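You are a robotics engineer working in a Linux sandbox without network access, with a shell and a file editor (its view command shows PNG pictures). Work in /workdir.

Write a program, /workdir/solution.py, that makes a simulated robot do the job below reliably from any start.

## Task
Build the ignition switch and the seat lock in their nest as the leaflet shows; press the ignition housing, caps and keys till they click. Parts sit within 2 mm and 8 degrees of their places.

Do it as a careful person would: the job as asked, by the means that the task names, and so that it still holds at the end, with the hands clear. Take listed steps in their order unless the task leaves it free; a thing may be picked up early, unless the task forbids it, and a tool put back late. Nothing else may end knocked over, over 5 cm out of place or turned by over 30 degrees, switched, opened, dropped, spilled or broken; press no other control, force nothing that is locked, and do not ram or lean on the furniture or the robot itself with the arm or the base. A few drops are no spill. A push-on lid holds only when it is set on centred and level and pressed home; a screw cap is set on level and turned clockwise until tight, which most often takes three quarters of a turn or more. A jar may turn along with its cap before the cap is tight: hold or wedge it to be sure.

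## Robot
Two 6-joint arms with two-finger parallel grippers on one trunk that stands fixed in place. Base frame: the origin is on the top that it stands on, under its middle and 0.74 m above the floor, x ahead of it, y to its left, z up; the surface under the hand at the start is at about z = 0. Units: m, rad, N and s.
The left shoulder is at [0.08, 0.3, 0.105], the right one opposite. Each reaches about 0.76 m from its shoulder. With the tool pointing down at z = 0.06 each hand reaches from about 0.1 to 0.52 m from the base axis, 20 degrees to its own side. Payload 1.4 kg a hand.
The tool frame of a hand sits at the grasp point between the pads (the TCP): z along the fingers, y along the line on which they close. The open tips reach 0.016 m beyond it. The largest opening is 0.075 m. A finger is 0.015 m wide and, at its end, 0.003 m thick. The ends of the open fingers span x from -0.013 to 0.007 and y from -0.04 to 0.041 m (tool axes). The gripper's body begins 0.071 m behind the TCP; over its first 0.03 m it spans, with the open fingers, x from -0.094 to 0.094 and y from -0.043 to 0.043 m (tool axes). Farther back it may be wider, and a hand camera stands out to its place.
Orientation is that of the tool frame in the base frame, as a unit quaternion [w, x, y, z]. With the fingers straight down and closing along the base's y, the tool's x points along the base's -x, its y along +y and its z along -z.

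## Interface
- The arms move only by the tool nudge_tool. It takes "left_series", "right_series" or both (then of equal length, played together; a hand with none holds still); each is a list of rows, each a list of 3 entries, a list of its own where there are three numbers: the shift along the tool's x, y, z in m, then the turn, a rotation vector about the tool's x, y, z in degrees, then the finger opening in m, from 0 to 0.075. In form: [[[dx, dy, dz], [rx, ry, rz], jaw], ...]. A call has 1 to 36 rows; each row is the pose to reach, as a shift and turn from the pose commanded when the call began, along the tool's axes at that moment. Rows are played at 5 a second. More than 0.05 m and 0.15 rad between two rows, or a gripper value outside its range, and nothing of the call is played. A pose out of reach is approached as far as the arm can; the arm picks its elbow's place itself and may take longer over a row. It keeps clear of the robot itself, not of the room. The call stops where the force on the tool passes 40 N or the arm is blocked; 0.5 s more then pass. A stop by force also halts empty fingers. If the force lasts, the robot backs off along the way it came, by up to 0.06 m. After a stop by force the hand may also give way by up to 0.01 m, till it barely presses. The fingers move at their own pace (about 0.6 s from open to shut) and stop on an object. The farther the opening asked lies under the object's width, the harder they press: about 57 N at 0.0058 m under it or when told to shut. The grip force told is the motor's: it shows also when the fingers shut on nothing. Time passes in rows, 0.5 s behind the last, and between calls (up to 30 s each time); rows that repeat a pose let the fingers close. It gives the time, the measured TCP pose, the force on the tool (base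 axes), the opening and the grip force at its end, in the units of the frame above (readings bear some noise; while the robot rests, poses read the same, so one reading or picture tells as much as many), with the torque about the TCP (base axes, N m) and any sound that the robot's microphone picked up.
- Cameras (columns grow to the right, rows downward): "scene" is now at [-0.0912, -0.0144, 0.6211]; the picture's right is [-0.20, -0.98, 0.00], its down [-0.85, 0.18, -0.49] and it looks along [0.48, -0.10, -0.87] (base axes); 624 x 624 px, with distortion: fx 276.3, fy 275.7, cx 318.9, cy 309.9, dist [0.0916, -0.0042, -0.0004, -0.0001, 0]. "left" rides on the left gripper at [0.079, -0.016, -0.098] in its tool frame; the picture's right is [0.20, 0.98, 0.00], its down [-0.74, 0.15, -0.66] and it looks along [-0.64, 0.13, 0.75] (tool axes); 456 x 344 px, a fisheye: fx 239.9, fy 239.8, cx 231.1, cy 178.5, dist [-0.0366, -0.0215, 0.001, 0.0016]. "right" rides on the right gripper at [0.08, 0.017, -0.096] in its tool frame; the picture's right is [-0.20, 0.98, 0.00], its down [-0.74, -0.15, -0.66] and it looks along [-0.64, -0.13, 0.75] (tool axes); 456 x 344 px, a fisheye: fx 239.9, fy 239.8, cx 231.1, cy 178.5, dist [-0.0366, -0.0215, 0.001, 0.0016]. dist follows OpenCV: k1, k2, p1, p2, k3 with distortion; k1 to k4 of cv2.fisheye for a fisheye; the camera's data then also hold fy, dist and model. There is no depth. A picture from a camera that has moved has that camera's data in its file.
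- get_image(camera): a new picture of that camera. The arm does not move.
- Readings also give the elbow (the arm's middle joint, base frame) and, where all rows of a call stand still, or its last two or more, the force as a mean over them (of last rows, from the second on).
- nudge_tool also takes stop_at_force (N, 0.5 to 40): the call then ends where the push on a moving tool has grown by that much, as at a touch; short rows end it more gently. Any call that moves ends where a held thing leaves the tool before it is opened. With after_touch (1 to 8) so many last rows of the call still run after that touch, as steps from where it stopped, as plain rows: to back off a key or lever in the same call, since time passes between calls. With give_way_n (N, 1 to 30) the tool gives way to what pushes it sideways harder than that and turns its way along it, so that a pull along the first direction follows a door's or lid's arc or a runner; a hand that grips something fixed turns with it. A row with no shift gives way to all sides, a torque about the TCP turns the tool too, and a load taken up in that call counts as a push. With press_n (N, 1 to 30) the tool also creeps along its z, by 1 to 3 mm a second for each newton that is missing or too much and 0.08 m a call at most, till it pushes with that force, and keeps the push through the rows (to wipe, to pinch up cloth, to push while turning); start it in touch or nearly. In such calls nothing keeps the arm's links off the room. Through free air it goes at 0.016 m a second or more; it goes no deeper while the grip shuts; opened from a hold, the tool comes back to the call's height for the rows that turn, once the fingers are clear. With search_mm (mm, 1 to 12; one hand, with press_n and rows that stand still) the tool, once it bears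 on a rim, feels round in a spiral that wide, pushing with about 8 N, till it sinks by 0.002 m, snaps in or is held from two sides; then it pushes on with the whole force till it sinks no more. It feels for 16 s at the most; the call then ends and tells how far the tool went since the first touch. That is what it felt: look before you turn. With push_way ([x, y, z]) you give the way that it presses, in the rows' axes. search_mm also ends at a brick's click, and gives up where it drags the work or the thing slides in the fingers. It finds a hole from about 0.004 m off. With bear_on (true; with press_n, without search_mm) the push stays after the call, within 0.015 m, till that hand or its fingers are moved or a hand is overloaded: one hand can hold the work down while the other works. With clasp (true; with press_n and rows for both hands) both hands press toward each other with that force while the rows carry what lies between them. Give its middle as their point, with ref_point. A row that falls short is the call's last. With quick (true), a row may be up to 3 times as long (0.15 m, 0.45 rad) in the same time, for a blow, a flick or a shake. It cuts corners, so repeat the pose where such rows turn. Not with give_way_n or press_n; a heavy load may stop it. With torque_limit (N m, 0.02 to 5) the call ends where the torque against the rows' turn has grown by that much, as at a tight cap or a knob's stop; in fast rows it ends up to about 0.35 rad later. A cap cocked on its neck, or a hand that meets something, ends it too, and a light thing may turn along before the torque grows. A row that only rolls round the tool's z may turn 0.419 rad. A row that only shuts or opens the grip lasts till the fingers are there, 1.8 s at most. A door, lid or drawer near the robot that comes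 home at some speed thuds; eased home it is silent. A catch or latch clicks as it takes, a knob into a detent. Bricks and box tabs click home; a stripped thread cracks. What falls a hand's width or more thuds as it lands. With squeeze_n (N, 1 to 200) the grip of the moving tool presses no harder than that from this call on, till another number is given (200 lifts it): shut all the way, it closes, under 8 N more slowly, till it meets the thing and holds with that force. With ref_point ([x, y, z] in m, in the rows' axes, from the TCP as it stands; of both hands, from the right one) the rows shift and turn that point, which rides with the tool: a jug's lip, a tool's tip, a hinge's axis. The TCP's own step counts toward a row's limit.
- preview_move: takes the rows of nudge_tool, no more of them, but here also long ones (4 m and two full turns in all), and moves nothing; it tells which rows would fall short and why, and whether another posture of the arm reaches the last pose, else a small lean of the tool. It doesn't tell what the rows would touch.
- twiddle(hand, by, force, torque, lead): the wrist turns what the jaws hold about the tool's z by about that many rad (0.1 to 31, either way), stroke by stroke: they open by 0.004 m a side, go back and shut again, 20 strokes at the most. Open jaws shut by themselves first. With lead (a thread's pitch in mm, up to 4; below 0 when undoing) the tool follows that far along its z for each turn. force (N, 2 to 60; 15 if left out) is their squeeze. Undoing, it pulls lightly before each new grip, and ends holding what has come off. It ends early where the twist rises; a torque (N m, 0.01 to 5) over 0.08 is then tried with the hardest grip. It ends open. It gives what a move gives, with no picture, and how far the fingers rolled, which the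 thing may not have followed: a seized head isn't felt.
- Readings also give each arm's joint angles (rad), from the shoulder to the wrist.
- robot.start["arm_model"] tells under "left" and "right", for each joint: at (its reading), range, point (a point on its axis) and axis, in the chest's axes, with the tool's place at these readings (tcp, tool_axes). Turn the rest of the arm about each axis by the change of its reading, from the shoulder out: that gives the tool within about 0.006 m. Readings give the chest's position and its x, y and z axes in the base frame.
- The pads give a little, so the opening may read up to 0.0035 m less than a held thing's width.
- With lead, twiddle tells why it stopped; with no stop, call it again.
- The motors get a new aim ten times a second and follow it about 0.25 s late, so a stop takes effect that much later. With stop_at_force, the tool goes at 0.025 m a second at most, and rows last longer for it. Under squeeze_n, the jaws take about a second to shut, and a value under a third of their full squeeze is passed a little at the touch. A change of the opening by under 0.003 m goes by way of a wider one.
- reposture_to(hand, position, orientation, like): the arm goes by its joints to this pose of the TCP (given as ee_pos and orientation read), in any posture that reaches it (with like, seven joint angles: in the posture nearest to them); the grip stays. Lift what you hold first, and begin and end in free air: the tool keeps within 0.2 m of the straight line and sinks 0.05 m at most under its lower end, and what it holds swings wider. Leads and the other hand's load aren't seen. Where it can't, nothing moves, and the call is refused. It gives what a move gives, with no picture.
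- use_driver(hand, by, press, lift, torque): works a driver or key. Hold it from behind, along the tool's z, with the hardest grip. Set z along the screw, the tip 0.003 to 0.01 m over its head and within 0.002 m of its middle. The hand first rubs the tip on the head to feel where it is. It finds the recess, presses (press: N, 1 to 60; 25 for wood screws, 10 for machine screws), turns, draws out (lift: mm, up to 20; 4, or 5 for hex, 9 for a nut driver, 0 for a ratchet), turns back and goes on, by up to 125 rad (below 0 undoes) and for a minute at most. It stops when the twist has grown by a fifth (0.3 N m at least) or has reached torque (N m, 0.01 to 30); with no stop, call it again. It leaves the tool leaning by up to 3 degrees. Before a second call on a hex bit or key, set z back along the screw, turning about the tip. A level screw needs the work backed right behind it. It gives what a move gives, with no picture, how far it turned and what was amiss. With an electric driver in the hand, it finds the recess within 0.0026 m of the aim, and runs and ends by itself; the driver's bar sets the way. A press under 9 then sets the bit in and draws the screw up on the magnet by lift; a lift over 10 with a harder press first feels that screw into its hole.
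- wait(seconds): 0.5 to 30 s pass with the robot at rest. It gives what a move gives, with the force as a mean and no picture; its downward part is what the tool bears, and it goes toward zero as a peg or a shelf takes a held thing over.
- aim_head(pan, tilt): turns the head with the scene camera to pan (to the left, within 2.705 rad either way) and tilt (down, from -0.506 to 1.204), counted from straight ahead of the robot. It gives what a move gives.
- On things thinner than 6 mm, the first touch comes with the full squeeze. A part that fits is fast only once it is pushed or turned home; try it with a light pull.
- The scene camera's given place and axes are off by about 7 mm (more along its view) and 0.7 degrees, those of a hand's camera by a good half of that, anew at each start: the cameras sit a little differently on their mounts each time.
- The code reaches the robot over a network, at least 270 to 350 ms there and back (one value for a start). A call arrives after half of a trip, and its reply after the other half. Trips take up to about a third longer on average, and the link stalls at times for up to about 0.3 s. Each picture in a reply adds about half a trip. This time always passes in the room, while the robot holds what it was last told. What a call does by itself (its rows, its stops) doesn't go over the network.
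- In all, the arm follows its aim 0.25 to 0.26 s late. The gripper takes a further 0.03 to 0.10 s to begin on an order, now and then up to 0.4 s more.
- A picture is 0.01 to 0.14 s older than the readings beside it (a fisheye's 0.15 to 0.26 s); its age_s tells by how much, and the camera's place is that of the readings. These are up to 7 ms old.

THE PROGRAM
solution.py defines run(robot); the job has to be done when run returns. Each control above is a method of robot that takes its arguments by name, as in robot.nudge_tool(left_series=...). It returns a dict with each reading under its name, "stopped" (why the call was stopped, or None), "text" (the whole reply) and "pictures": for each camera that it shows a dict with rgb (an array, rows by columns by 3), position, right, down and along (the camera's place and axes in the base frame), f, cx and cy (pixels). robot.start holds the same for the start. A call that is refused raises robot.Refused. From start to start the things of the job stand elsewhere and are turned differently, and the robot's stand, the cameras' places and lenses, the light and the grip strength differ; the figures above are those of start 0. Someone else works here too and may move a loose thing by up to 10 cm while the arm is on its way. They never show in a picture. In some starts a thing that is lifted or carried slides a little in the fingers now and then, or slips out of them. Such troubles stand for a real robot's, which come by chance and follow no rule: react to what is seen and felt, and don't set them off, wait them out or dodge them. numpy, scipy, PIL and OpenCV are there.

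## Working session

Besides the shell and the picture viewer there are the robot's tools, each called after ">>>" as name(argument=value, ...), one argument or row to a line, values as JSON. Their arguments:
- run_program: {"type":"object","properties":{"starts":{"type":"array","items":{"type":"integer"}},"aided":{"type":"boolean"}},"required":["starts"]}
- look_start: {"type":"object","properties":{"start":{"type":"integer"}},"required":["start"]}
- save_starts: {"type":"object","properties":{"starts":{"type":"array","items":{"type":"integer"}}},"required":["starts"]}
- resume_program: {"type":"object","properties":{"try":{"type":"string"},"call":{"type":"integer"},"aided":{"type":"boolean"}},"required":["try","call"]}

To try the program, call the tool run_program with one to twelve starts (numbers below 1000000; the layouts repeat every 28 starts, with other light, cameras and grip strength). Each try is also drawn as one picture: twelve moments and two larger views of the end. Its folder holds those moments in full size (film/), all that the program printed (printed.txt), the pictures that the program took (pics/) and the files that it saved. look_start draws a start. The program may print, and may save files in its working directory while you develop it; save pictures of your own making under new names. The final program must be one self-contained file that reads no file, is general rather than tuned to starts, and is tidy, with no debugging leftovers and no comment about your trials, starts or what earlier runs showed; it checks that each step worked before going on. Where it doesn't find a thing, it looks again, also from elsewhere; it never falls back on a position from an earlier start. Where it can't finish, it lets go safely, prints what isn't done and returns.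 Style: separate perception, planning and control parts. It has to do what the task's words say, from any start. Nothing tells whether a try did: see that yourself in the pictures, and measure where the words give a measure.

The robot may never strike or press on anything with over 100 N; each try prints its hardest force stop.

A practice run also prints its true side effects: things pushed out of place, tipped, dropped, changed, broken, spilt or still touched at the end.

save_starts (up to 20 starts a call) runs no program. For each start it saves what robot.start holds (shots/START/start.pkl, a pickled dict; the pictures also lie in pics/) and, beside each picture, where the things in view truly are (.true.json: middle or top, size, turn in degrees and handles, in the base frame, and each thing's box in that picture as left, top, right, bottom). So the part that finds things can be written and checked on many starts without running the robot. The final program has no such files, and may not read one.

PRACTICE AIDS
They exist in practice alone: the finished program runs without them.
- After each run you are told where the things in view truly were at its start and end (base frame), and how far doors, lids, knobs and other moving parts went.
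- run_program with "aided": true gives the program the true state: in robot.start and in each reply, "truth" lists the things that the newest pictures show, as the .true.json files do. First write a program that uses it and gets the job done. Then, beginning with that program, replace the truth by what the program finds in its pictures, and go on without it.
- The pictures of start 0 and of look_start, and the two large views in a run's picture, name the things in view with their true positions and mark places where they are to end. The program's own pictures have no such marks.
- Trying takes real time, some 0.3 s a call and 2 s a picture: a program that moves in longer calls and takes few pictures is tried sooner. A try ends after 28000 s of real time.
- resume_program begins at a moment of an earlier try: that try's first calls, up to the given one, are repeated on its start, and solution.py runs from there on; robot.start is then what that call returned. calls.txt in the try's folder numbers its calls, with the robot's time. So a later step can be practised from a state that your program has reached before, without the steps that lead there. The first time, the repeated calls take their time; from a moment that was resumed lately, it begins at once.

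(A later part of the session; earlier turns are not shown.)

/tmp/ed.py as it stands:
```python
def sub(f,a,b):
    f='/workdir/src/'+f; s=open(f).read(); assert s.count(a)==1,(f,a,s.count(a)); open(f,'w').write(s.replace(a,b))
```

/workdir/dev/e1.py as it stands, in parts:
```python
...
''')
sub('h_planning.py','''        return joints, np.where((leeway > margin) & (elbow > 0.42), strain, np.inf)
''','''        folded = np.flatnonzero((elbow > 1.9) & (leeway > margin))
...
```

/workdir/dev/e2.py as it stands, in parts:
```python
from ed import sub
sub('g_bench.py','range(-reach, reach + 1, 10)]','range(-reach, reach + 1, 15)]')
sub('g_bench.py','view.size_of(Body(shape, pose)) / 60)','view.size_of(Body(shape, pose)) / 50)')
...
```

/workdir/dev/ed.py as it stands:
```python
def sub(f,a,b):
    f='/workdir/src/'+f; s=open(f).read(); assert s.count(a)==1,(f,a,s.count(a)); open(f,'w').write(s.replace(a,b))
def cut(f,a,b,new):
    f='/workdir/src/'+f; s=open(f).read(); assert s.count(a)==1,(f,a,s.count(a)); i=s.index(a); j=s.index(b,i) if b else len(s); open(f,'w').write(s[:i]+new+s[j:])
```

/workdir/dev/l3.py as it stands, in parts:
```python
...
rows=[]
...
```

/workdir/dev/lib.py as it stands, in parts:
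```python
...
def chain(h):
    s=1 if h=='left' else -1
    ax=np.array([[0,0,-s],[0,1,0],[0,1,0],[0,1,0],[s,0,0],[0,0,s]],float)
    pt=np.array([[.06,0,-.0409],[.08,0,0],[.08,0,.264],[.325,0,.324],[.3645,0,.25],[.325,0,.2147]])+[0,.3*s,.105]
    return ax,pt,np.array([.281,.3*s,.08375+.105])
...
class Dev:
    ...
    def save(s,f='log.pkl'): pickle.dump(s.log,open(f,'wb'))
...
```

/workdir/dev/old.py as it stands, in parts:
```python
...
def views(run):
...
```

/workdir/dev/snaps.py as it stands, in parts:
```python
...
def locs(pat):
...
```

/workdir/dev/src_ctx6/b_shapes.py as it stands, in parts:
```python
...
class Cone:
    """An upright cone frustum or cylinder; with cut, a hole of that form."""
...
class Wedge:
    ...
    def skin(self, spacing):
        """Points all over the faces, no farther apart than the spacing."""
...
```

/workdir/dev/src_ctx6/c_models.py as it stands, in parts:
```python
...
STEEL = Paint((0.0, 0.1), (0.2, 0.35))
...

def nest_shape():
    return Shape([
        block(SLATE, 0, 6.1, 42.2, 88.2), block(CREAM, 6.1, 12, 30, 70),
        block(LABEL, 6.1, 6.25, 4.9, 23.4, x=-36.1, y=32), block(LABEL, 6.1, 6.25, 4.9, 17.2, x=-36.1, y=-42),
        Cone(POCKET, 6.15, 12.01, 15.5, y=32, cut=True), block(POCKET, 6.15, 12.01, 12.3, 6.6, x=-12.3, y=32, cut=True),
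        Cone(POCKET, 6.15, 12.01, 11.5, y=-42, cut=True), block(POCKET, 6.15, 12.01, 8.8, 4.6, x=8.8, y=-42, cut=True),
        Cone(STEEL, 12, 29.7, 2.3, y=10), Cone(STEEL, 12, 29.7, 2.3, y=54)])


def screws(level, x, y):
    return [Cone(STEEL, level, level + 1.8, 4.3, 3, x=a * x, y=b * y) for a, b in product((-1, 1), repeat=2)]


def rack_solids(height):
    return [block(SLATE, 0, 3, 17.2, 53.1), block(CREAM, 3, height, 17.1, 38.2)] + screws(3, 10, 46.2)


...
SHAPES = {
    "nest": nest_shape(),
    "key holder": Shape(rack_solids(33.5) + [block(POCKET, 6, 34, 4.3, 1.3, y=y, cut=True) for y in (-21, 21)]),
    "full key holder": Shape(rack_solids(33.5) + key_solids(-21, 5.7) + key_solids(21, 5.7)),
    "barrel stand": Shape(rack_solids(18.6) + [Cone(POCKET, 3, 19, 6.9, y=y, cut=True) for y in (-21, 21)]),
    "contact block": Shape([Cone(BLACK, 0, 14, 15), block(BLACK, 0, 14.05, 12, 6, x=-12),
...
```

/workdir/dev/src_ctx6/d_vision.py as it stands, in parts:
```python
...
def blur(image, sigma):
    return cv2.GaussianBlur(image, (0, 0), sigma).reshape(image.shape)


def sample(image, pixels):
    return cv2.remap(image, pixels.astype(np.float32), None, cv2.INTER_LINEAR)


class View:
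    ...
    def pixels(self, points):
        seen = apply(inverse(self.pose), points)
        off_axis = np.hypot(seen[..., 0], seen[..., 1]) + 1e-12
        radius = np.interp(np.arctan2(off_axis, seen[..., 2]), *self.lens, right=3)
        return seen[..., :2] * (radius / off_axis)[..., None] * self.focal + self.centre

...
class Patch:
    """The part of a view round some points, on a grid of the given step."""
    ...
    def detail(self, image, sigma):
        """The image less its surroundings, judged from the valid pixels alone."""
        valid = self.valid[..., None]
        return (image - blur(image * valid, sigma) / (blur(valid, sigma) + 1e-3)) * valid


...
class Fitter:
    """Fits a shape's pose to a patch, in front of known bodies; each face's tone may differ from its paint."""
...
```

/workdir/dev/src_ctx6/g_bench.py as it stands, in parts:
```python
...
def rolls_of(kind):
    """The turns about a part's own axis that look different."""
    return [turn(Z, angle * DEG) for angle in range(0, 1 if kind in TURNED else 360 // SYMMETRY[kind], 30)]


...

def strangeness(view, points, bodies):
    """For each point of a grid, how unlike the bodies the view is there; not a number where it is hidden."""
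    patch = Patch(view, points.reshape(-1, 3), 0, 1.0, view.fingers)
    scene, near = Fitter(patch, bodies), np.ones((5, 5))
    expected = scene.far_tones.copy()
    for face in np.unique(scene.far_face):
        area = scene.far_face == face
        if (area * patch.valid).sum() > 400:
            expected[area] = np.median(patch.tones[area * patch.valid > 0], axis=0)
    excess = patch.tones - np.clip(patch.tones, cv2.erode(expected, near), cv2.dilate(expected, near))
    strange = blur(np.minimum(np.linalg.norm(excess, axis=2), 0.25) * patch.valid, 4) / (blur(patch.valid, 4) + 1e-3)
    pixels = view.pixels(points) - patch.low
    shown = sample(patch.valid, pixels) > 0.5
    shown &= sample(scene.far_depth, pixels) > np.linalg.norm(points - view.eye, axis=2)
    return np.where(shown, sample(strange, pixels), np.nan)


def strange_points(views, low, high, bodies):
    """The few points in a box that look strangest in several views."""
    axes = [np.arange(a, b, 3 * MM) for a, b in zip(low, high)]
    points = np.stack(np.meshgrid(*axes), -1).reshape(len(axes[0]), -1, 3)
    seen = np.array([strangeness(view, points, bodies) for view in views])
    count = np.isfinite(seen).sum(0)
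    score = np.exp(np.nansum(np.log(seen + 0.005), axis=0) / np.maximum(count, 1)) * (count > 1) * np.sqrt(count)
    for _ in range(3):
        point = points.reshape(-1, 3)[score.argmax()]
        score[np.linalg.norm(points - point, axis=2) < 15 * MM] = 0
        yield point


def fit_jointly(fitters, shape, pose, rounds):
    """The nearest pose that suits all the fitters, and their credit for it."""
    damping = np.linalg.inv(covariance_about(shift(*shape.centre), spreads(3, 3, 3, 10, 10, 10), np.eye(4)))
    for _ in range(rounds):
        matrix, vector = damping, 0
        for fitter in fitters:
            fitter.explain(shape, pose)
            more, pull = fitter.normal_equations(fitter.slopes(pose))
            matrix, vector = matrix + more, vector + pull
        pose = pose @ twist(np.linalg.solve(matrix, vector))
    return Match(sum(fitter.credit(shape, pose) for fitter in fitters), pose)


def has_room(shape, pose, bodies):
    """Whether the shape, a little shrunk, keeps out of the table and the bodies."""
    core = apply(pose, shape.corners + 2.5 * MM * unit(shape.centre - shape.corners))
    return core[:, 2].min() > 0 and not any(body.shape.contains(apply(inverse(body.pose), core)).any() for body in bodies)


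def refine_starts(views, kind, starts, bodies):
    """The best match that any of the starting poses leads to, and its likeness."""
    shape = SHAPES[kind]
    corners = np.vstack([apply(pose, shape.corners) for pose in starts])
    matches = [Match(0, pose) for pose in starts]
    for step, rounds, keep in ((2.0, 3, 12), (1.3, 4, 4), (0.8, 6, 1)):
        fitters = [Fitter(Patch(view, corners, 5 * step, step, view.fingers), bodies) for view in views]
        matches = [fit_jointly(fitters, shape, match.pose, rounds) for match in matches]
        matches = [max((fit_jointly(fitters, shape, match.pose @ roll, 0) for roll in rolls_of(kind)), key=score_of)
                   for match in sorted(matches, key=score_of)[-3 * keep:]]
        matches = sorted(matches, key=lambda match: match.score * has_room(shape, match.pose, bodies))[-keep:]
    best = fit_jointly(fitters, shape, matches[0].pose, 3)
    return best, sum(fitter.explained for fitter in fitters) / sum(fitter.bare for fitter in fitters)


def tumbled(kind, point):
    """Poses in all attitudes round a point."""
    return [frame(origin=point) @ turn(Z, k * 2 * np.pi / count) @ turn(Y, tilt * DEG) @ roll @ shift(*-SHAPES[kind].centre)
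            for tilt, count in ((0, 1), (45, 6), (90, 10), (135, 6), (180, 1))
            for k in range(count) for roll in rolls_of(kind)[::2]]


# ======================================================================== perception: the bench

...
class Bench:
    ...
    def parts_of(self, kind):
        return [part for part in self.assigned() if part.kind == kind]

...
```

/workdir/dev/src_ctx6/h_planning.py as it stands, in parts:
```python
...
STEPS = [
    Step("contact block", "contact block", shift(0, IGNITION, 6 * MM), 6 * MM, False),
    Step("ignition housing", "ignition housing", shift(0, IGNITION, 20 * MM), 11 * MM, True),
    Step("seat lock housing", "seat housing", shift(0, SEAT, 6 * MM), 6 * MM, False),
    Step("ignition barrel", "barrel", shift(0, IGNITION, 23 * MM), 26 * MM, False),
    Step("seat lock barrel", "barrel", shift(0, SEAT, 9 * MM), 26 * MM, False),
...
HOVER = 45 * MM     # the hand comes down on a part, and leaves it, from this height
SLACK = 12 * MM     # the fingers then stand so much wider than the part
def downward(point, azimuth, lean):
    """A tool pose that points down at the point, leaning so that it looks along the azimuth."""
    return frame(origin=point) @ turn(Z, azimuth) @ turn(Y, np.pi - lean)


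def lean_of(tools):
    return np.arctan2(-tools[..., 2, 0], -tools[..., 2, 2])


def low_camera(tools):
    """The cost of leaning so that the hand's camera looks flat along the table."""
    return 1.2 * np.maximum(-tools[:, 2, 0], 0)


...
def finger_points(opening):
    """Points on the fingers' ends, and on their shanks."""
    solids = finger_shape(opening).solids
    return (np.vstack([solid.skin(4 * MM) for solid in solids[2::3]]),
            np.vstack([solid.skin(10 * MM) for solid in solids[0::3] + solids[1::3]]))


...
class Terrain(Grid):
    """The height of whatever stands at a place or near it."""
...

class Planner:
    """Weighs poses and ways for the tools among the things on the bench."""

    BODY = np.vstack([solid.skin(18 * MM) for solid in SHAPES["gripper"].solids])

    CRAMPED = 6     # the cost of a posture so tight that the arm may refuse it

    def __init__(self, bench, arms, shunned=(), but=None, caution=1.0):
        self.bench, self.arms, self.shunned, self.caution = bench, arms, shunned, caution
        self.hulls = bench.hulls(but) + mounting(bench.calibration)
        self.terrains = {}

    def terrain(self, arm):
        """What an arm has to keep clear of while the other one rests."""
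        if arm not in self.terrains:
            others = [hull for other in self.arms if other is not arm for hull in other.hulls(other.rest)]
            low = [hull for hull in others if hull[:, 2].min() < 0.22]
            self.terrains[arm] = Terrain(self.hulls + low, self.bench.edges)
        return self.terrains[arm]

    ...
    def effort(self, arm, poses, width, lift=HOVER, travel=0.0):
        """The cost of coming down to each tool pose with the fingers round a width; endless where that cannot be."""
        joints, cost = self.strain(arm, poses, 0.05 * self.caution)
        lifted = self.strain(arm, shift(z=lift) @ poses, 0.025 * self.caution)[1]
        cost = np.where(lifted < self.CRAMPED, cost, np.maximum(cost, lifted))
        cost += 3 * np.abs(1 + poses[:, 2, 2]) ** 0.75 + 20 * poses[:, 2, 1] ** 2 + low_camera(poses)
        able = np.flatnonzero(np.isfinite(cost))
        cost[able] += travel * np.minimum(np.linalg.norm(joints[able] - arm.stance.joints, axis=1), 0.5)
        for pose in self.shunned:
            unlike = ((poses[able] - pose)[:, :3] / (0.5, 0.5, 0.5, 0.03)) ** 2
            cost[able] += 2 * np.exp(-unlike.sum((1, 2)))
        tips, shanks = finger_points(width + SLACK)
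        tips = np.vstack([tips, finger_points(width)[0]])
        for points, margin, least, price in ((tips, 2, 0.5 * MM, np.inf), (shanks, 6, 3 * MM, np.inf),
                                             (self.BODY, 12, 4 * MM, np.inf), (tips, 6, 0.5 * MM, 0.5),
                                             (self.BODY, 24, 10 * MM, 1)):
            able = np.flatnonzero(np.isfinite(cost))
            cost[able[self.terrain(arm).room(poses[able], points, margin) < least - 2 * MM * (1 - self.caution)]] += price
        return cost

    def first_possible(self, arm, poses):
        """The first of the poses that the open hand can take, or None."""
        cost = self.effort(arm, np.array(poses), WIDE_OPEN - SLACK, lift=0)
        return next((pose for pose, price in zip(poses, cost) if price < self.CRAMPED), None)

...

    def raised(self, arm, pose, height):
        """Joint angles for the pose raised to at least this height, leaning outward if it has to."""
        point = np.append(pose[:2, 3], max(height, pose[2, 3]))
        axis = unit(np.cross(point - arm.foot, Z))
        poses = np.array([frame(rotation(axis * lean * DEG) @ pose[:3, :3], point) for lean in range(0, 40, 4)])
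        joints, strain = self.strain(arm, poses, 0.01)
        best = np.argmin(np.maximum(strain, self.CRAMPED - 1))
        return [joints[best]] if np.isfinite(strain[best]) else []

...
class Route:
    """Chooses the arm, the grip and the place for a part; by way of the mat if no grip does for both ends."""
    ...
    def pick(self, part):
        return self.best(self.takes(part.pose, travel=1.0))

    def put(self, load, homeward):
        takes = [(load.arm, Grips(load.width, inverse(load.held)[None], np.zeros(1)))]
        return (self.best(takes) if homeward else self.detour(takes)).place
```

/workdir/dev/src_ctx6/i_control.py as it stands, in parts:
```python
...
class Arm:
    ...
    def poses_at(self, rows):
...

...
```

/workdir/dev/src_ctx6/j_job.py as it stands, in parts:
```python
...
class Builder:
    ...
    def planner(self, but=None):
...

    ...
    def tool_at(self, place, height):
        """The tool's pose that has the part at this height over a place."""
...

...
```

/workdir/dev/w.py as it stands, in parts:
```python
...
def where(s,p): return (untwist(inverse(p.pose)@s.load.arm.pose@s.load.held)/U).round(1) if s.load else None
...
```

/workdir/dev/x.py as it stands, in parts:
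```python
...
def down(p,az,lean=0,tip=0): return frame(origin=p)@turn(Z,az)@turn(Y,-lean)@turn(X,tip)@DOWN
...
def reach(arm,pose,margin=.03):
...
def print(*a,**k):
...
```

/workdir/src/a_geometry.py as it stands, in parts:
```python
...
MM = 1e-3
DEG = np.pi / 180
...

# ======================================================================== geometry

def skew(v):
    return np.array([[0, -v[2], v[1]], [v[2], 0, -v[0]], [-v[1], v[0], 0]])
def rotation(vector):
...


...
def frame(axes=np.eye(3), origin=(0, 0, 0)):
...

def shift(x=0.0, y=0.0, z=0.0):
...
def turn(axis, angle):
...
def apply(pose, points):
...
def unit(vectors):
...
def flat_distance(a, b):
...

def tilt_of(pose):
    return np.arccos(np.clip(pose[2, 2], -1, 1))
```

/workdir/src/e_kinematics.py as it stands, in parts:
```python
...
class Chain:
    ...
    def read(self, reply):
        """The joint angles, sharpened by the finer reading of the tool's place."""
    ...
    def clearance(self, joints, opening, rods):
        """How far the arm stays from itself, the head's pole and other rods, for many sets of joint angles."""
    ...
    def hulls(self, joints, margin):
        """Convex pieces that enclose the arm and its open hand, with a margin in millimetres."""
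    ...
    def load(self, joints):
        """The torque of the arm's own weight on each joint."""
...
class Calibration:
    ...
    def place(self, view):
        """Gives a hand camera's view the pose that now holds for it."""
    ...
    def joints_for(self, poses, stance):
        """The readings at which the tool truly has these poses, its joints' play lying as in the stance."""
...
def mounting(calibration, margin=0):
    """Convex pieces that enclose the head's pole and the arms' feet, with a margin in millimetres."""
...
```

```bash
cd /workdir/dev; python - <<'E'
from ed import *
sub('a_geometry.py','def tilt_of(pose):','''def segment_gap(points, a, b):
    """How far points lie from the stretch between a and b."""
    along = np.clip(((points - a) * (b - a)).sum(-1) / ((b - a) ** 2).sum(-1), 0, 1)
    return np.linalg.norm(points - a - along[..., None] * (b - a), axis=-1)


def tilt_of(pose):''')
cut('h_planning.py','class Planner:','    def first_possible','''def cheapest_way(nodes, entries, exits, hazard):
    """The way from the first node to the second, each joined only to its own few; and its worst hazard."""
    lengths = np.linalg.norm(nodes[:, None] - nodes, axis=2) + 1e-6
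    joined = np.argsort(np.argsort(lengths, axis=1), axis=1) < 8
    joined[np.ix_(entries, exits)] = True
    first, second = np.nonzero(np.triu(joined | joined.T, 1)[2:]) + np.array([[2], [0]])
    counts = (lengths[first, second] / 0.04).astype(int) + 2
    hazards = hazard(np.vstack([np.linspace(*edge) for edge in zip(nodes[first], nodes[second], counts)]))
    costs, worst = np.zeros((2, *lengths.shape))
    for a, b, along in zip(first, second, np.split(hazards, np.cumsum(counts))):
        costs[a, b], worst[a, b] = lengths[a, b] * (1 + along.mean()), along.max()
    costs[0, entries], costs[1, exits] = lengths[0, entries], lengths[1, exits]
    before, way = dijkstra(costs, directed=False, indices=1, return_predecessors=True)[1], [0]
    while way[-1] != 1:
        way.append(before[way[-1]])
    return list(nodes[way]), (worst + worst.T)[way[:-1], way[1:]].max()


class Planner:
    """Weighs poses and ways for the tools among the things on the bench."""

    BODY = np.vstack([solid.skin(18 * MM) for solid in SHAPES["gripper"].solids])
    CRAMPED = 2.5   # the cost of a posture so tight that the arm may refuse it
    BARRED = 1000   # the hazard of a collision

    def __init__(self, bench, arms, shunned=(), but=None, caution=1.0):
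        self.bench, self.arms, self.shunned, self.caution = bench, arms, shunned, caution
        plates = [hull for hull in mounting(bench.calibration) if hull[:, 2].max() < 0.12]
        self.terrain = Terrain(bench.hulls(but) + plates, bench.edges)

    def free_spots(self):
        """Spots on the mat with room all round."""
        spots = np.array(list(product(np.arange(-0.2, 0.16, 0.05), np.arange(-0.35, 0.36, 0.05))))
        poses, ring = np.array([shift(*spot) for spot in spots]), Cone(None, 0, 1, 35).corners
        return spots[self.terrain.room(poses, ring, 24) >= 0]

    def crowding(self, arm, joints, opening):
        """The cost of postures that bring an arm close to the robot, whose other arm rests."""
        rods = [rod for other in self.arms if other is not arm for rod in other.chain.rods(other.rest)]
        return (np.maximum(35 * MM - arm.chain.clearance(joints, opening, rods), 0) / (12 * MM)) ** 2

    def strain(self, arm, poses, opening, margin):
        """The joint angles for tool poses, and how awkward they are; endlessly so out of reach."""
        joints = arm.calibration.joints_for(poses, arm.stance)
        leeway = np.minimum(joints - arm.chain.low, arm.chain.high - joints).min(-1)
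        elbow, roll = joints[..., 2], joints[..., 5]
        strain = 0.15 * roll ** 2 + np.maximum(0.9 - elbow, 0) + 3 * np.maximum(0.2 - leeway, 0)
        able = (leeway > margin) & (elbow > 0.42)
        strain[able] += self.crowding(arm, joints[able], opening)
        return joints, np.where(able & (strain < 6 * self.CRAMPED), strain, np.inf)

    def effort(self, arm, poses, width, lift=HOVER, travel=0.0):
        """The cost of coming down to each tool pose with the fingers round a width; endless where that cannot be."""
        joints, cost = self.strain(arm, poses, width + SLACK, 0.05 * self.caution)
        if lift:
            lifted = self.strain(arm, shift(z=lift) @ poses, width + SLACK, 0.025 * self.caution)[1]
            cost = np.maximum(cost, lifted - 1)
        cost += 3 * np.abs(1 + poses[:, 2, 2]) ** 0.75 + 20 * poses[:, 2, 1] ** 2 + low_camera(poses)
        able = np.flatnonzero(np.isfinite(cost))
        cost[able] += travel * np.minimum(np.linalg.norm(joints[able] - arm.stance.joints, axis=1), 0.5)
        for pose in self.shunned:
            unlike = ((poses[able] - pose)[:, :3] / (0.5, 0.5, 0.5, 0.03)) ** 2
            cost[able] += 2 * np.exp(-unlike.sum((1, 2)))
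        tips, shanks = finger_points(width + SLACK)
        tips = np.vstack([tips, finger_points(width)[0]])
        for points, margin, least, price in ((tips, 2, 0.5 * MM, np.inf), (shanks, 6, 3 * MM, np.inf),
                                             (self.BODY, 12, 4 * MM, np.inf), (tips, 6, 0.5 * MM, 0.5),
                                             (self.BODY, 24, 10 * MM, 1)):
            able = np.flatnonzero(np.isfinite(cost))
            cost[able[self.terrain.room(poses[able], points, margin) < least - 2 * MM * (1 - self.caution)]] += price
        return cost

''')
s=open('/workdir/src/h_planning.py').read().replace('self.terrain(arm)','self.terrain').replace('if price < self.CRAMPED), None)','if price < 2 * self.CRAMPED), None)'); open('/workdir/src/h_planning.py','w').write(s)
cut('h_planning.py','    def raised(self','\n\n# =======','''    def raised(self, arm, pose, opening):
        """Joint angles for the pose raised to several heights, leaning outward where it has to."""
        axis, found = unit(np.cross(pose[:3, 3] - arm.foot, Z)), []
        for height in np.unique(np.maximum((0.07, 0.09, 0.11, 0.13, 0.16), pose[2, 3])):
            point = np.append(pose[:2, 3], height)
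            poses = np.array([frame(rotation(axis * lean * DEG) @ pose[:3, :3], point) for lean in range(0, 40, 4)])
            joints, strain = self.strain(arm, poses, opening, 0.02)
            best = np.argmin(np.maximum(strain, self.CRAMPED))
            found += [joints[best]] * bool(np.isfinite(strain[best]))
        return found

    def hazard(self, arm, opening, load, joints):
        """For many sets of joint angles, how close the arm comes to things and to the robot."""
        low = [*finger_points(round(opening, 3)), *([apply(load.held, SHAPES[load.kind].corners)] if load else [])]
        room = partial(self.terrain.room, arm.poses_at(joints))
        near = sum(price * ((room(np.vstack(low), margin, 35 * MM) < over) | (room(self.BODY, margin) < over))
                   for margin, over, price in ((2, 3 * MM, self.BARRED), (12, 8 * MM, 30), (24, 15 * MM, 3)))
        return near + self.crowding(arm, joints, opening) ** 2

    def strewn(self, arm, start, end, count):
        """Postures round the way between two sets of joint angles, with the hand pointing down."""
        random = np.random.default_rng(len(self.shunned))
        shares = random.uniform(size=(count, 3)).repeat([1, 3, 2], axis=1)
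        joints = start + shares * (end - start) + random.normal(0, 0.25, shares.shape)
        joints = np.clip(joints, arm.chain.low + 0.05, arm.chain.high - 0.05)
        return joints[(arm.chain.pose(joints)[:, 2, 2] < -0.7) & (joints[:, 2] > 0.42)]

    def path(self, arm, goal, opening, load=None):
        """Rows of joint angles to a tool pose: up, across with room to spare, and down.  None if all ways are barred."""
        here, end = arm.stance.joints, arm.joints_for(goal)
        if flat_distance(arm.pose, goal) < 15 * MM and np.linalg.norm(end - here) < 0.3:
            return arm.rows([here, end])
        hazard = partial(self.hazard, arm, opening, load)
        ups, downs = self.raised(arm, arm.pose, opening) or [here], self.raised(arm, goal, opening) or [end]
        entries, exits = np.split(2 + np.arange(len(ups) + len(downs)), [len(ups)])
        unavoidable = max(hazard(np.array(ups)).min(), hazard(np.array(downs)).min())
        for count in (0, 150, 500):
            strewn = self.strewn(arm, ups[0], downs[0], count)
            way, worst = cheapest_way(np.vstack([here, end, ups, downs, strewn[hazard(strewn) < 3]]), entries, exits, hazard)
            if worst < unavoidable + 6:
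                break
        return arm.rows(way) if worst < self.BARRED or hazard(np.array(ups)).min() >= self.BARRED else None
''')
E
cat > d1.py <<'E'
from y import *
B,nest,n=pickle.load(open('/workdir/runs/019_start1010/c181.pkl','rb'))
st=STEPS[4]; arm=B.load.arm; B.shunned.clear()
P=B.planner(); t=time.time(); place=Route(P,st).put(B.load,True); print(time.time()-t,place.pose[:3,3],place.in_nest,place.cost)
goal=B.tool_at(place,place.depth+.014)
t=time.time(); rows=np.array(P.path(arm,goal,.013,B.load)); print(time.time()-t,len(rows)); print((arm.poses_at(rows)[::2,:3,3]*1e3).round().astype(int).tolist()); print(P.hazard(arm,.013,B.load,rows).round())
B,nest,n=pickle.load(open('/workdir/runs/019_start1010/c142.pkl','rb'))
part=B.bench.parts_of('barrel')[0]; t=time.time(); P=B.planner(but=part); m=Route(P,st).pick(part); T=part.pose@m.grips.poses[m.index]; print(time.time()-t,m.cost,m.arm.hand,lean_of(T)/DEG,m.arm.joints_for(T),P.crowding(m.arm,m.arm.joints_for(T)[None],.027))
t=time.time(); rows=np.array(P.path(m.arm,shift(z=.045)@T,.033)); print(time.time()-t,len(rows)); print(P.hazard(m.arm,.033,None,rows).round())
t=time.time(); rows=np.array(P.path(m.arm,downward((0,.03,.08),0,0),.033)); print(time.time()-t,len(rows))
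E
OMP_NUM_THREADS=1 python d1.py; cat l3.py; cat snaps.py
```

```text
0.06125450134277344 [ 0.   -0.04  0.01] True 0.30000000000000004
1.6462931632995605 49
[[-243, 181, 126], [-236, 177, 127], [-222, 171, 129], [-206, 165, 131], [-190, 162, 133], [-172, 159, 135], [-154, 159, 137], [-154, 145, 138], [-151, 114, 143], [-140, 83, 152], [-123, 51, 165], [-112, 36, 173], [-77, 40, 174], [-41, 48, 175], [-6, 62, 173], [-17, 59, 165], [-40, 54, 152], [-62, 48, 141], [-81, 43, 132], [-92, 24, 152], [-105, 8, 172], [-63, -15, 151], [-19, -33, 125], [4, -40, 110], [-2, -45, 90]]
[0. 0. 0. 0. 0. 0. 0. 0. 0. 0. 0. 0. 0. 0. 0. 0. 0. 0. 0. 0. 0. 0. 0. 0. 0. 0. 0. 0. 0. 0. 0. 0. 0. 0. 0. 0. 0. 0. 0. 0. 0. 0. 0. 0. 0. 0. 0. 0. 0.]
0.3234827518463135 1.1165380397743416 left 0.013625990877398112 [ 1.72 -0.37  2.44  1.09  1.59  0.46] [0.3]
0.2642495632171631 13
[0. 0. 0. 0. 0. 0. 0. 0. 0. 0. 0. 0. 0.]
0.26478052139282227 21
from snaps import *
from PIL import Image
def anomaly(view,corners,bodies):
    patch=Patch(view,corners,0,1.0,view.fingers); scene=Fitter(patch,bodies); near=np.ones((5,5))
    light=np.log(sample(blur(view.rgb,.7),patch.grid)+8); seen=np.dstack([light.mean(2),light[...,0]-light[...,2]]).astype(np.float32)
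    key=np.round(scene.far_tones[...,0]*20)*100+np.round(scene.far_tones[...,1]*20)
    exp=seen.copy(); valid=patch.valid>0
    for f in np.unique(scene.far_face):
        a=scene.far_face==f
        if (a&valid).any(): exp[a]=np.median(seen[a&valid],axis=0)
    hue=np.abs(seen[...,1]-np.clip(seen[...,1],cv2.erode(exp[...,1],near),cv2.dilate(exp[...,1],near)))
    br=seen[...,0]-np.clip(seen[...,0],cv2.erode(exp[...,0],near),cv2.dilate(exp[...,0],near))
    d=np.abs(patch.detail(seen[...,:1],2.5))[...,0]; e=cv2.dilate(np.abs(patch.detail(blur(exp[...,:1],1),2.5))[...,0],near)
    return patch,hue*valid,br*valid,np.maximum(d-1.5*e,0)*valid,seen
rows=[]
for run,b,V,kind,name,likely,T in list(locs(sys.argv[1]))[int(sys.argv[2]):int(sys.argv[3])]:
    shape,pose=b.fixtures[name]; c=apply(pose,shape.corners); bodies=b.near(pose)
    for v in V[:2]:
        p,h,br,d,seen=anomaly(v,np.vstack([grown(c,.03)]),bodies); g=lambda a:np.dstack([np.clip(a*255,0,255).astype(np.uint8)]*3)
        ims=[sample(v.rgb,p.grid).astype(np.uint8),g(h/.2),g(.5+br/2),g(d/.2)]
        rows.append(np.hstack([np.pad(i[:250,:380],((0,max(0,250-i.shape[0])),(0,max(0,380-i.shape[1])),(0,0))) for i in ims]))
    sh=SHAPES[kind]; F=[Fitter(Patch(v,apply(T[1],sh.corners),6,.8,v.fingers),bodies) for v in V]; t0=time.time(); m=fit_jointly(F,sh,T[1],5)
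    print(kind,m.score,[round(f.explained/f.bare,2) for f in F],(untwist(inverse(T[1])@m.pose)/U).round(1),time.time()-t0)
Image.fromarray(np.vstack(rows)).save('/tmp/a.png')
from y import *
import rec,cam,glob,os
from geom import overlay
class _U(pickle.Unpickler):
    def find_class(s,m,n):
        if n=='Load': return _L
        return super().find_class(m,n)
class _L(Load):
    def __new__(c,*a): return Load(*a) if len(a)==len(Load._fields) else Load(*a[:3],a[2]-2*MM,*a[3:])
def snaps(run,names=None):
    L=rec.read(run)
    off=0
    with open(f'/workdir/runs/{run}/snap.pk','rb') as f:
        while True:
            try: name,bench,m,args,truth,nest=_U(f).load()
            except Exception: return
            if names and name not in names: continue
            v=View(L[m['n']-off][2]['pictures'][m['stance'].hand]); v.__dict__.update(m); bench.calibration.place(v); v.run=run
            v.truth=[(KIND[t['name']],nest@axis_of(t),t['tilt'],apply(nest,np.array(t['centre']))) for t in (truth or []) if t['name'] in KIND]
            yield name,bench,v,args
def runs(pat): return sorted(os.path.basename(r) for r in glob.glob('/workdir/runs/'+pat) if os.path.exists(r+'/snap.pk'))
def show_fit(v,shape,pose,hiding,backdrop,across=80,size=230):
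    step=max(.6,v.size_of(Body(shape,pose))/across); f=Fitter(Patch(v,apply(pose,shape.corners),7*step,step,hiding),backdrop); f.explain(shape,pose)
    R=np.zeros_like(f.actual); R[f.used]=f.residual; M=np.zeros_like(R); M[f.used]=f.actual[f.used]-f.residual
    g=lambda a:cv2.resize(np.clip(128+a[...,0]*500,0,255).astype(np.uint8),(size*a.shape[1]//max(a.shape),size*a.shape[0]//max(a.shape)),interpolation=cv2.INTER_NEAREST)
    pad=lambda a:np.dstack([np.pad(a,((0,size-a.shape[0]),(0,size-a.shape[1])))]*3)
    return [overlay(v,shape,pose,size)]+[pad(g(a)) for a in (f.actual,M,R)],f.explained/f.bare
def locs(pat):
    "recorded fixture searches: run, bench, views, kind, name, likely, truth"
    for run in runs(pat):
        L=None
        for _,b,v0,(metas,kind,name,likely) in snaps(run,['locate']):
            L=L or rec.read(run); V=[]
            for m in metas:
                v=View(L[m['n']][2]['pictures'][m['stance'].hand]); v.__dict__.update(m); b.calibration.place(v); V.append(v)
            for n,(s,p) in list(b.fixtures.items()): b.fixtures[n]=Body(SHAPES[n],p)
            b.built=[Body(SHAPES[st.kind],x.pose) for st,x in zip(STEPS,b.built)]
            T=[t for t in v0.truth if t[0]==kind]; T=min(T,key=lambda t:np.linalg.norm(t[3]-b.fixtures[name].pose[:3,3])) if T else None
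            yield run,b,V,kind,name,likely,T
```

```bash
cd /workdir/dev; python - <<'E'
from ed import *
sub('h_planning.py','axis=1) < 8\n','axis=1) < (8 if len(nodes) > 25 else 25)\n')
cut('h_planning.py','        for count in (0, 150, 500):','            if worst < unav','''        for count in (0, 150, 500):
            extra = self.strewn(arm, ups[0], downs[0], count)
            extra = extra[hazard(extra) < 3]
            for _ in range(2 if count else 1):      # the second round cuts corners
                way, worst = cheapest_way(np.vstack([here, end, ups, downs, extra]), entries, exits, hazard)
                extra = np.linspace(way[1:-2], way[2:-1], 3, endpoint=False).reshape(-1, 6)[1:]
''')
E
OMP_NUM_THREADS=1 python d1.py | head -4
cat > l4.py <<'E'
from snaps import *
from PIL import Image
ims=[]
for run,b,V,kind,name,likely,T in list(locs('017*'))[:1]:
    for v in V[:2]:
        x,y=np.mgrid[55:-55:-.25,100:-100:-.25]*MM
        im=sample(v.rgb,v.pixels(np.dstack([x,y,0*x+7*MM]))).astype(np.uint8).copy()
        for a,c in product((-1,1),repeat=2): cv2.circle(im,(int((100-c*81.2)*4),int((55-a*35.2)*4)),17,(255,0,0),1)
        ims.append(im)
Image.fromarray(np.vstack(ims)).save('/tmp/a.png')
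E
OMP_NUM_THREADS=1 python l4.py
```

```text
0.06305170059204102 [ 0.   -0.04  0.01] True 0.30000000000000004
2.25494122505188 50
[[-243, 181, 126], [-237, 177, 127], [-224, 171, 129], [-217, 169, 129], [-202, 164, 131], [-187, 161, 133], [-184, 155, 134], [-174, 141, 137], [-161, 127, 140], [-152, 120, 142], [-138, 95, 150], [-119, 71, 159], [-92, 49, 169], [-77, 40, 174], [-73, 44, 164], [-69, 46, 155], [-64, 48, 148], [-58, 49, 142], [-66, 47, 139], [-81, 43, 132], [-70, 25, 133], [-46, -11, 134], [-34, -28, 134], [4, -40, 110], [-2, -45, 90]]
[0. 0. 0. 0. 0. 0. 0. 0. 0. 0. 0. 0. 0. 0. 0. 0. 0. 0. 0. 0. 0. 0. 0. 0. 0. 0. 0. 0. 0. 0. 0. 0. 0. 0. 0. 0. 0. 0. 0. 0. 0. 0. 0. 0. 0. 0. 0. 0. 0. 0.]
```

View /tmp/a.png

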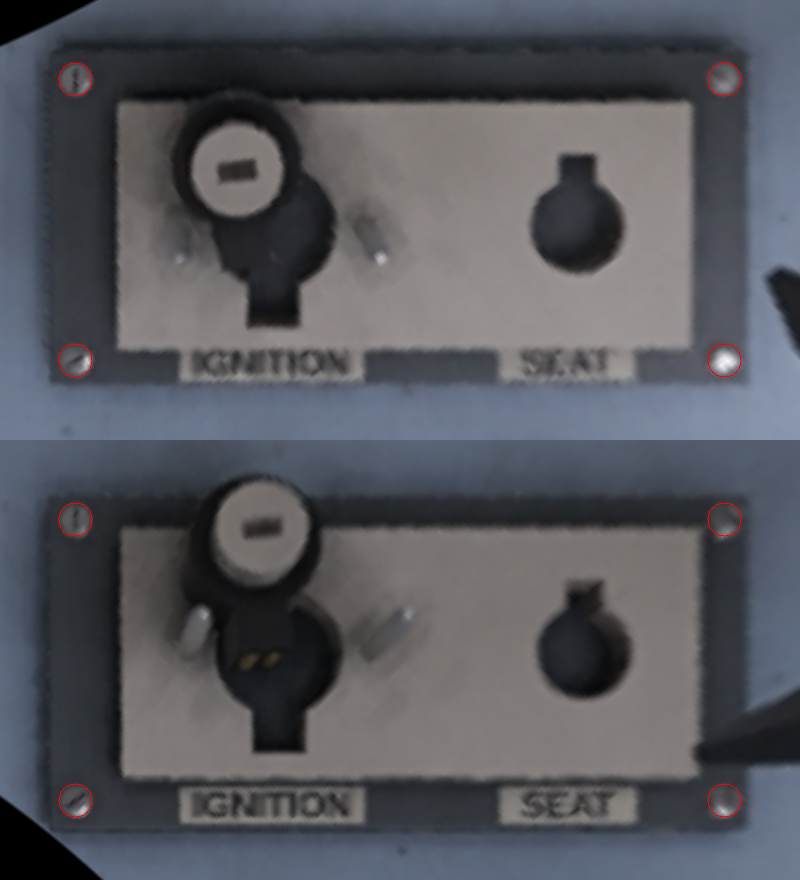

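```bash
cd /workdir/dev; python - <<'E'
from ed import *
s=open('/workdir/src/c_models.py').read()
i=s.index('def screws('); j=s.index('def rack_solids'); scr=s[i:j]; s=s[:i]+s[j:]
s=s.replace('def nest_shape():',scr+'def nest_shape():').replace('Cone(STEEL, 12, 29.7, 2.3, y=54)])','Cone(STEEL, 12, 29.7, 2.3, y=54), *screws(6.1, 35.2, 81.2)])')
open('/workdir/src/c_models.py','w').write(s)
cut('g_bench.py','def strangeness(','def fit_jointly','''def strangeness(view, points, bodies):
    """For each point of a grid, how unlike the bodies the view is there; not a number where it is hidden.

    Hues and sharp marks count; a soft shadow has neither.
    """
    patch = Patch(view, points.reshape(-1, 3), 0, 1.0, view.fingers)
    scene, near = Fitter(patch, bodies), np.ones((5, 5))
    light = np.log(sample(blur(view.rgb, 0.7), patch.grid) + 8)
    brightness, hue = light.mean(2, keepdims=True), light[..., :1] - light[..., 2:]
    seen = np.dstack([brightness, hue, np.abs(patch.detail(brightness, 2.5))])
    usual = seen.copy()
    for face in np.unique(scene.far_face[patch.valid > 0]):
        usual[scene.far_face == face] = np.median(seen[(scene.far_face == face) & (patch.valid > 0)], axis=0)
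    low, high = cv2.erode(usual, near), cv2.dilate(usual, near)
    off_hue = np.abs(seen - np.clip(seen, low, high))[..., 1]
    marks = seen[..., 2] - 3 * high[..., 2] - 0.5 * (high - low)[..., 0]
    strange = np.clip(off_hue / 0.15 - 0.2, 0, 1) + np.clip(marks / 0.08, 0, 1)
    strange = blur(strange * patch.valid, 7) / (blur(patch.valid, 7) + 1e-3)
    pixels = view.pixels(points) - patch.low
    shown = sample(patch.valid, pixels) > 0.5
    shown &= sample(scene.far_depth, pixels) > np.linalg.norm(points - view.eye, axis=2)
    return np.where(shown, sample(strange, pixels), np.nan)


def strange_points(views, spot, bodies):
    """The few points round a spot that look strangest in several views."""
    offsets = np.moveaxis(np.mgrid[-102:103:3, -102:103:3, 6:76:3], 0, -1) * MM
    points = offsets.reshape(len(offsets), -1, 3) + (*spot, 0)
    seen = np.array([strangeness(view, points, bodies) for view in views])
    count = np.isfinite(seen).sum(0)
    score = np.exp(np.nansum(np.log(seen + 0.01), axis=0) / np.maximum(count, 1)) * (count > 1) * np.sqrt(count)
    for _ in range(3):
        point = points.reshape(-1, 3)[score.argmax()]
        score[np.linalg.norm((points - point) * (1, 1, 0.5), axis=2) < 20 * MM] = 0
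        yield point


''')
cut('g_bench.py','def refine_starts(','\n\n# ====','''def refine_starts(views, kind, starts, bodies):
    """The best match that any of the starting poses leads to, and its likeness."""
    shape = SHAPES[kind]
    corners = np.vstack([apply(pose, shape.corners) for pose in starts])
    matches = [Match(0, pose) for pose in starts]
    for step, rounds, keep in ((2.0, 3, 6), (1.3, 4, 3), (0.8, 5, 1)):
        fitters = [Fitter(Patch(view, corners, 5 * step, step, view.fingers), bodies) for view in views]
        matches = sorted((fit_jointly(fitters, shape, match.pose, rounds) for match in matches), key=score_of)
        matches = [max((fit_jointly(fitters, shape, match.pose @ roll, 0) for roll in rolls_of(kind)), key=score_of)
                   for match in matches[-keep - 1:]]
        matches = sorted(matches, key=lambda match: match.score * (1 + has_room(shape, match.pose, bodies)))[-keep:]
        corners = np.vstack([apply(match.pose, shape.corners) for match in matches])
    best = fit_jointly(fitters, shape, matches[0].pose, 4)
    return best, sum(fitter.explained for fitter in fitters) / sum(fitter.bare for fitter in fitters)


def tumbled(kind, point):
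    """Poses in all attitudes round a point."""
    middle = shift(*-SHAPES[kind].centre)
    return [frame(origin=point) @ turn(Z, k * 2 * np.pi / count) @ turn(Y, tilt * DEG) @ turn(Z, roll * DEG) @ middle
            for tilt, count in ((0, 1), (45, 6), (90, 12), (135, 6), (180, 1))
            for k in range(count) for roll in ((0, 90) if kind in ("key", "ignition housing") else (0,))]
''')
E
cat > l3.py <<'E'
# anomaly candidates and fits on recorded multi-view searches
from snaps import *
from PIL import Image
rows=[]
for run,b,V,kind,spot,likely,T in list(locs(sys.argv[1]))[int(sys.argv[2]):int(sys.argv[3])]:
    if isinstance(spot,str): spot=b.fixtures[spot].pose[:2,3]
    bodies=b.near(shift(*spot)); t0=time.time(); P=list(strange_points(V,spot,bodies)); sh=SHAPES[kind]
    print(run,kind,len(V),'true',(T[3]/MM).round(),T[2],[(p/MM).round().tolist() for p in P],'%.1fs'%(time.time()-t0))
    if len(sys.argv)>4:
      for p in P:
        t0=time.time(); m,l=refine_starts(V,kind,tumbled(kind,p),bodies)
        print('   %.1f like %.2f room %d'%(m.score,l,has_room(sh,m.pose,bodies)),((apply(m.pose,sh.middle)-T[3])/MM).round(1),'tilt %.0f'%(tilt_of(m.pose)/DEG),'%.1fs'%(time.time()-t0))
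    ims=[]
    for v in V[:2]:
        x,y=np.mgrid[100:-100:-.8,100:-100:-.8]*MM; G=np.dstack([x+spot[0],y+spot[1],0*x+T[3][2]])
        ims+=[sample(v.rgb,v.pixels(G)).astype(np.uint8),np.dstack([np.nan_to_num(strangeness(v,G,bodies)*200,nan=60).clip(0,255).astype(np.uint8)]*3)]
    rows.append(np.hstack(ims))
Image.fromarray(np.vstack(rows)).save('/tmp/a.png')
E
OMP_NUM_THREADS=1 python l3.py '017*' 0 9 fit
```

```text
017_start20 contact block 3 true [14. 41. 22.] 0 [[102.0, 27.0, 72.0], [18.0, 48.0, 18.0], [9.0, 33.0, 39.0]] 0.9s
   20.3 like 0.72 room 1 [100.4 -11.3  53. ] tilt 90 5.5s
   61.0 like 0.56 room 0 [10.7  4.  -5.3] tilt 10 9.6s
   38.1 like 0.34 room 1 [ 2.7 -6.6 13.4] tilt 38 9.9s
017_start21 seat housing 3 true [-22. -40.  27.] 0 [[102.0, 90.0, 30.0], [102.0, 54.0, 75.0], [-24.0, -36.0, 39.0]] 1.0s
   1.3 like 0.40 room 1 [131.7 125.3  -4.6] tilt 164 9.1s
   10.3 like 0.41 room 1 [121.2  92.9  53.1] tilt 141 10.9s
   26.6 like 0.56 room 1 [-0.   2.9  7.5] tilt 13 11.7s
```

```bash
cd /workdir/dev; sed -n 1,16p ../src/c_models.py; grep -n 'class Shape' -A62 ../src/b_shapes.py
```

```text
BLACK = Paint((-0.21, 0.0), (-0.23, 0.0))
HOLLOW = Paint((-0.24, -0.04), (-0.27, -0.05))
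FINGER = Paint((-0.38, 0.0), (-0.41, 0.07))
SLATE = Paint((-0.23, 0.0), (-0.15, 0.09))
CREAM = Paint((0.03, 0.34), (0.41, 0.83))
POCKET = Paint((0.0, 0.3), (-0.13, 0.12))
LABEL = Paint((0.13, 0.44), (0.14, 0.51))
SLOT = Paint((-0.04, 0.22), (0.01, 0.29))
STEEL = Paint((0.0, 0.1), (0.2, 0.35))
ZINC = Paint((0.0, 0.04), (0.1, 0.19))
BORE = Paint((-0.15, 0.0), (-0.2, -0.03))
GLINT = Paint((-0.08, 0.05), (0.28, 0.3))
CHROME = Paint((-0.06, 0.0), (0.02, 0.25))
GREASED = Paint((-0.17, 0.0), (-0.05, 0.34))
BLUE = Paint((-0.15, -0.44), (-0.08, -0.2))

89:class Shape:
90-    """A union of solids, less those that are cuts."""
91-
92-    def __init__(self, solids):
93-        self.solids = solids
94-        self.cut = np.array([s.cut for s in solids])
95-        self.first_face = np.cumsum([0] + [len(s.faces) for s in solids])
96-        self.faces = np.array([f for s in solids for f in s.faces], np.float32)
97-        self.faces[:, :4] *= np.array([1 - 2 * s.cut for s in solids for _ in s.faces])[:, None]
98-        self.paints = np.array([s.paint for s in solids for _ in s.faces], np.float32)
99-        self.hulls = [s.corners for s in solids if not s.cut]
100-        self.corners = np.vstack(self.hulls)
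101-        self.low, self.high = self.corners.min(0), self.corners.max(0)
102-        self.middle = (self.low + self.high) / 2
103-        self.bounds = Wedge(None, *([z / MM, *np.c_[self.low, self.high][:2].ravel() / MM * 1.05]
104-                                    for z in (self.low[2], self.high[2])))
105-
106-    def contains(self, points):
107-        inside = np.array([solid.contains(points) for solid in self.solids])
108-        return inside[~self.cut].any(0) & ~inside[self.cut].any(0)
109-
110-    @cached_property
111-    def centre(self):
112-        """The centre of its volume."""
113-        points = np.array(list(product(*(np.arange(low + MM / 2, high, MM) for low, high in zip(self.low, self.high)))))
114-        return points[self.contains(points)].mean(0)
115-
116-    def cast(self, eye, rays):
117-        """For rays (3 x n) from the eye: the distance to the first face, and its number or -1."""
118-        depth, face = np.full(rays.shape[1], 9, np.float32), np.full(rays.shape[1], -1)
119-        enter, leave = self.bounds.span(eye, rays)[:2]
120-        near = np.flatnonzero(enter < leave)
121-        rays = np.ascontiguousarray(rays[:, near])
122-        enter, leave, face_in, face_out = (np.array(v) for v in zip(*(s.span(eye, rays) for s in self.solids)))
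123-        cut = self.cut[:, None]
124-        hits = np.where(cut, leave, enter)
125-        behind = hits[:, None] + np.float32(2e-6)
126-        inside = (behind > enter) & (behind < leave)
127-        real = (enter < leave) & (hits > 0) & inside[:, ~self.cut].any(1) & ~inside[:, self.cut].any(1)
128-        solid, ray = np.where(real, hits, 9).argmin(0), np.arange(len(near))
129-        met = real[solid, ray]
130-        depth[near[met]] = hits[solid, ray][met]
131-        face[near[met]] = (self.first_face[solid] + np.where(cut, face_out, face_in)[solid, ray])[met]
132-        return depth, face
133-
134-    def render(self, pose, eye, rays):
135-        """Depth, face numbers and expected tones along a grid of rays, all given in the world."""
136-        eye = apply(inverse(pose), eye)
137-        local = pose[:3, :3].T.astype(np.float32) @ rays.reshape(-1, 3).T + 1e-9
138-        depth, face = self.cast(eye, local)
139-        met = np.flatnonzero(face >= 0)
140-        faces, ray = self.faces[face[met]], local[:, met].T
141-        normal = faces[:, :3].copy()
142-        normal[:, :2] += faces[:, 3:4] * unit(eye[:2] + ray[:, :2] * depth[met, None] - faces[:, 4:])
143-        mirrored = ray - 2 * (ray * normal).sum(1, keepdims=True) * normal
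144-        sky = np.clip(0.5 + 1.5 * mirrored @ pose[2, :3], 0, 1)[:, None]
145-        tones = np.zeros((len(face), 2), np.float32)
146-        tones[met] = self.paints[face[met], 0] * (1 - sky) + self.paints[face[met], 1] * sky
147-        grid = rays.shape[:-1]
148-        return depth.reshape(grid), face.reshape(grid), tones.reshape(*grid, 2)
149-
150-
151-Body = namedtuple("Body", "shape pose")
```

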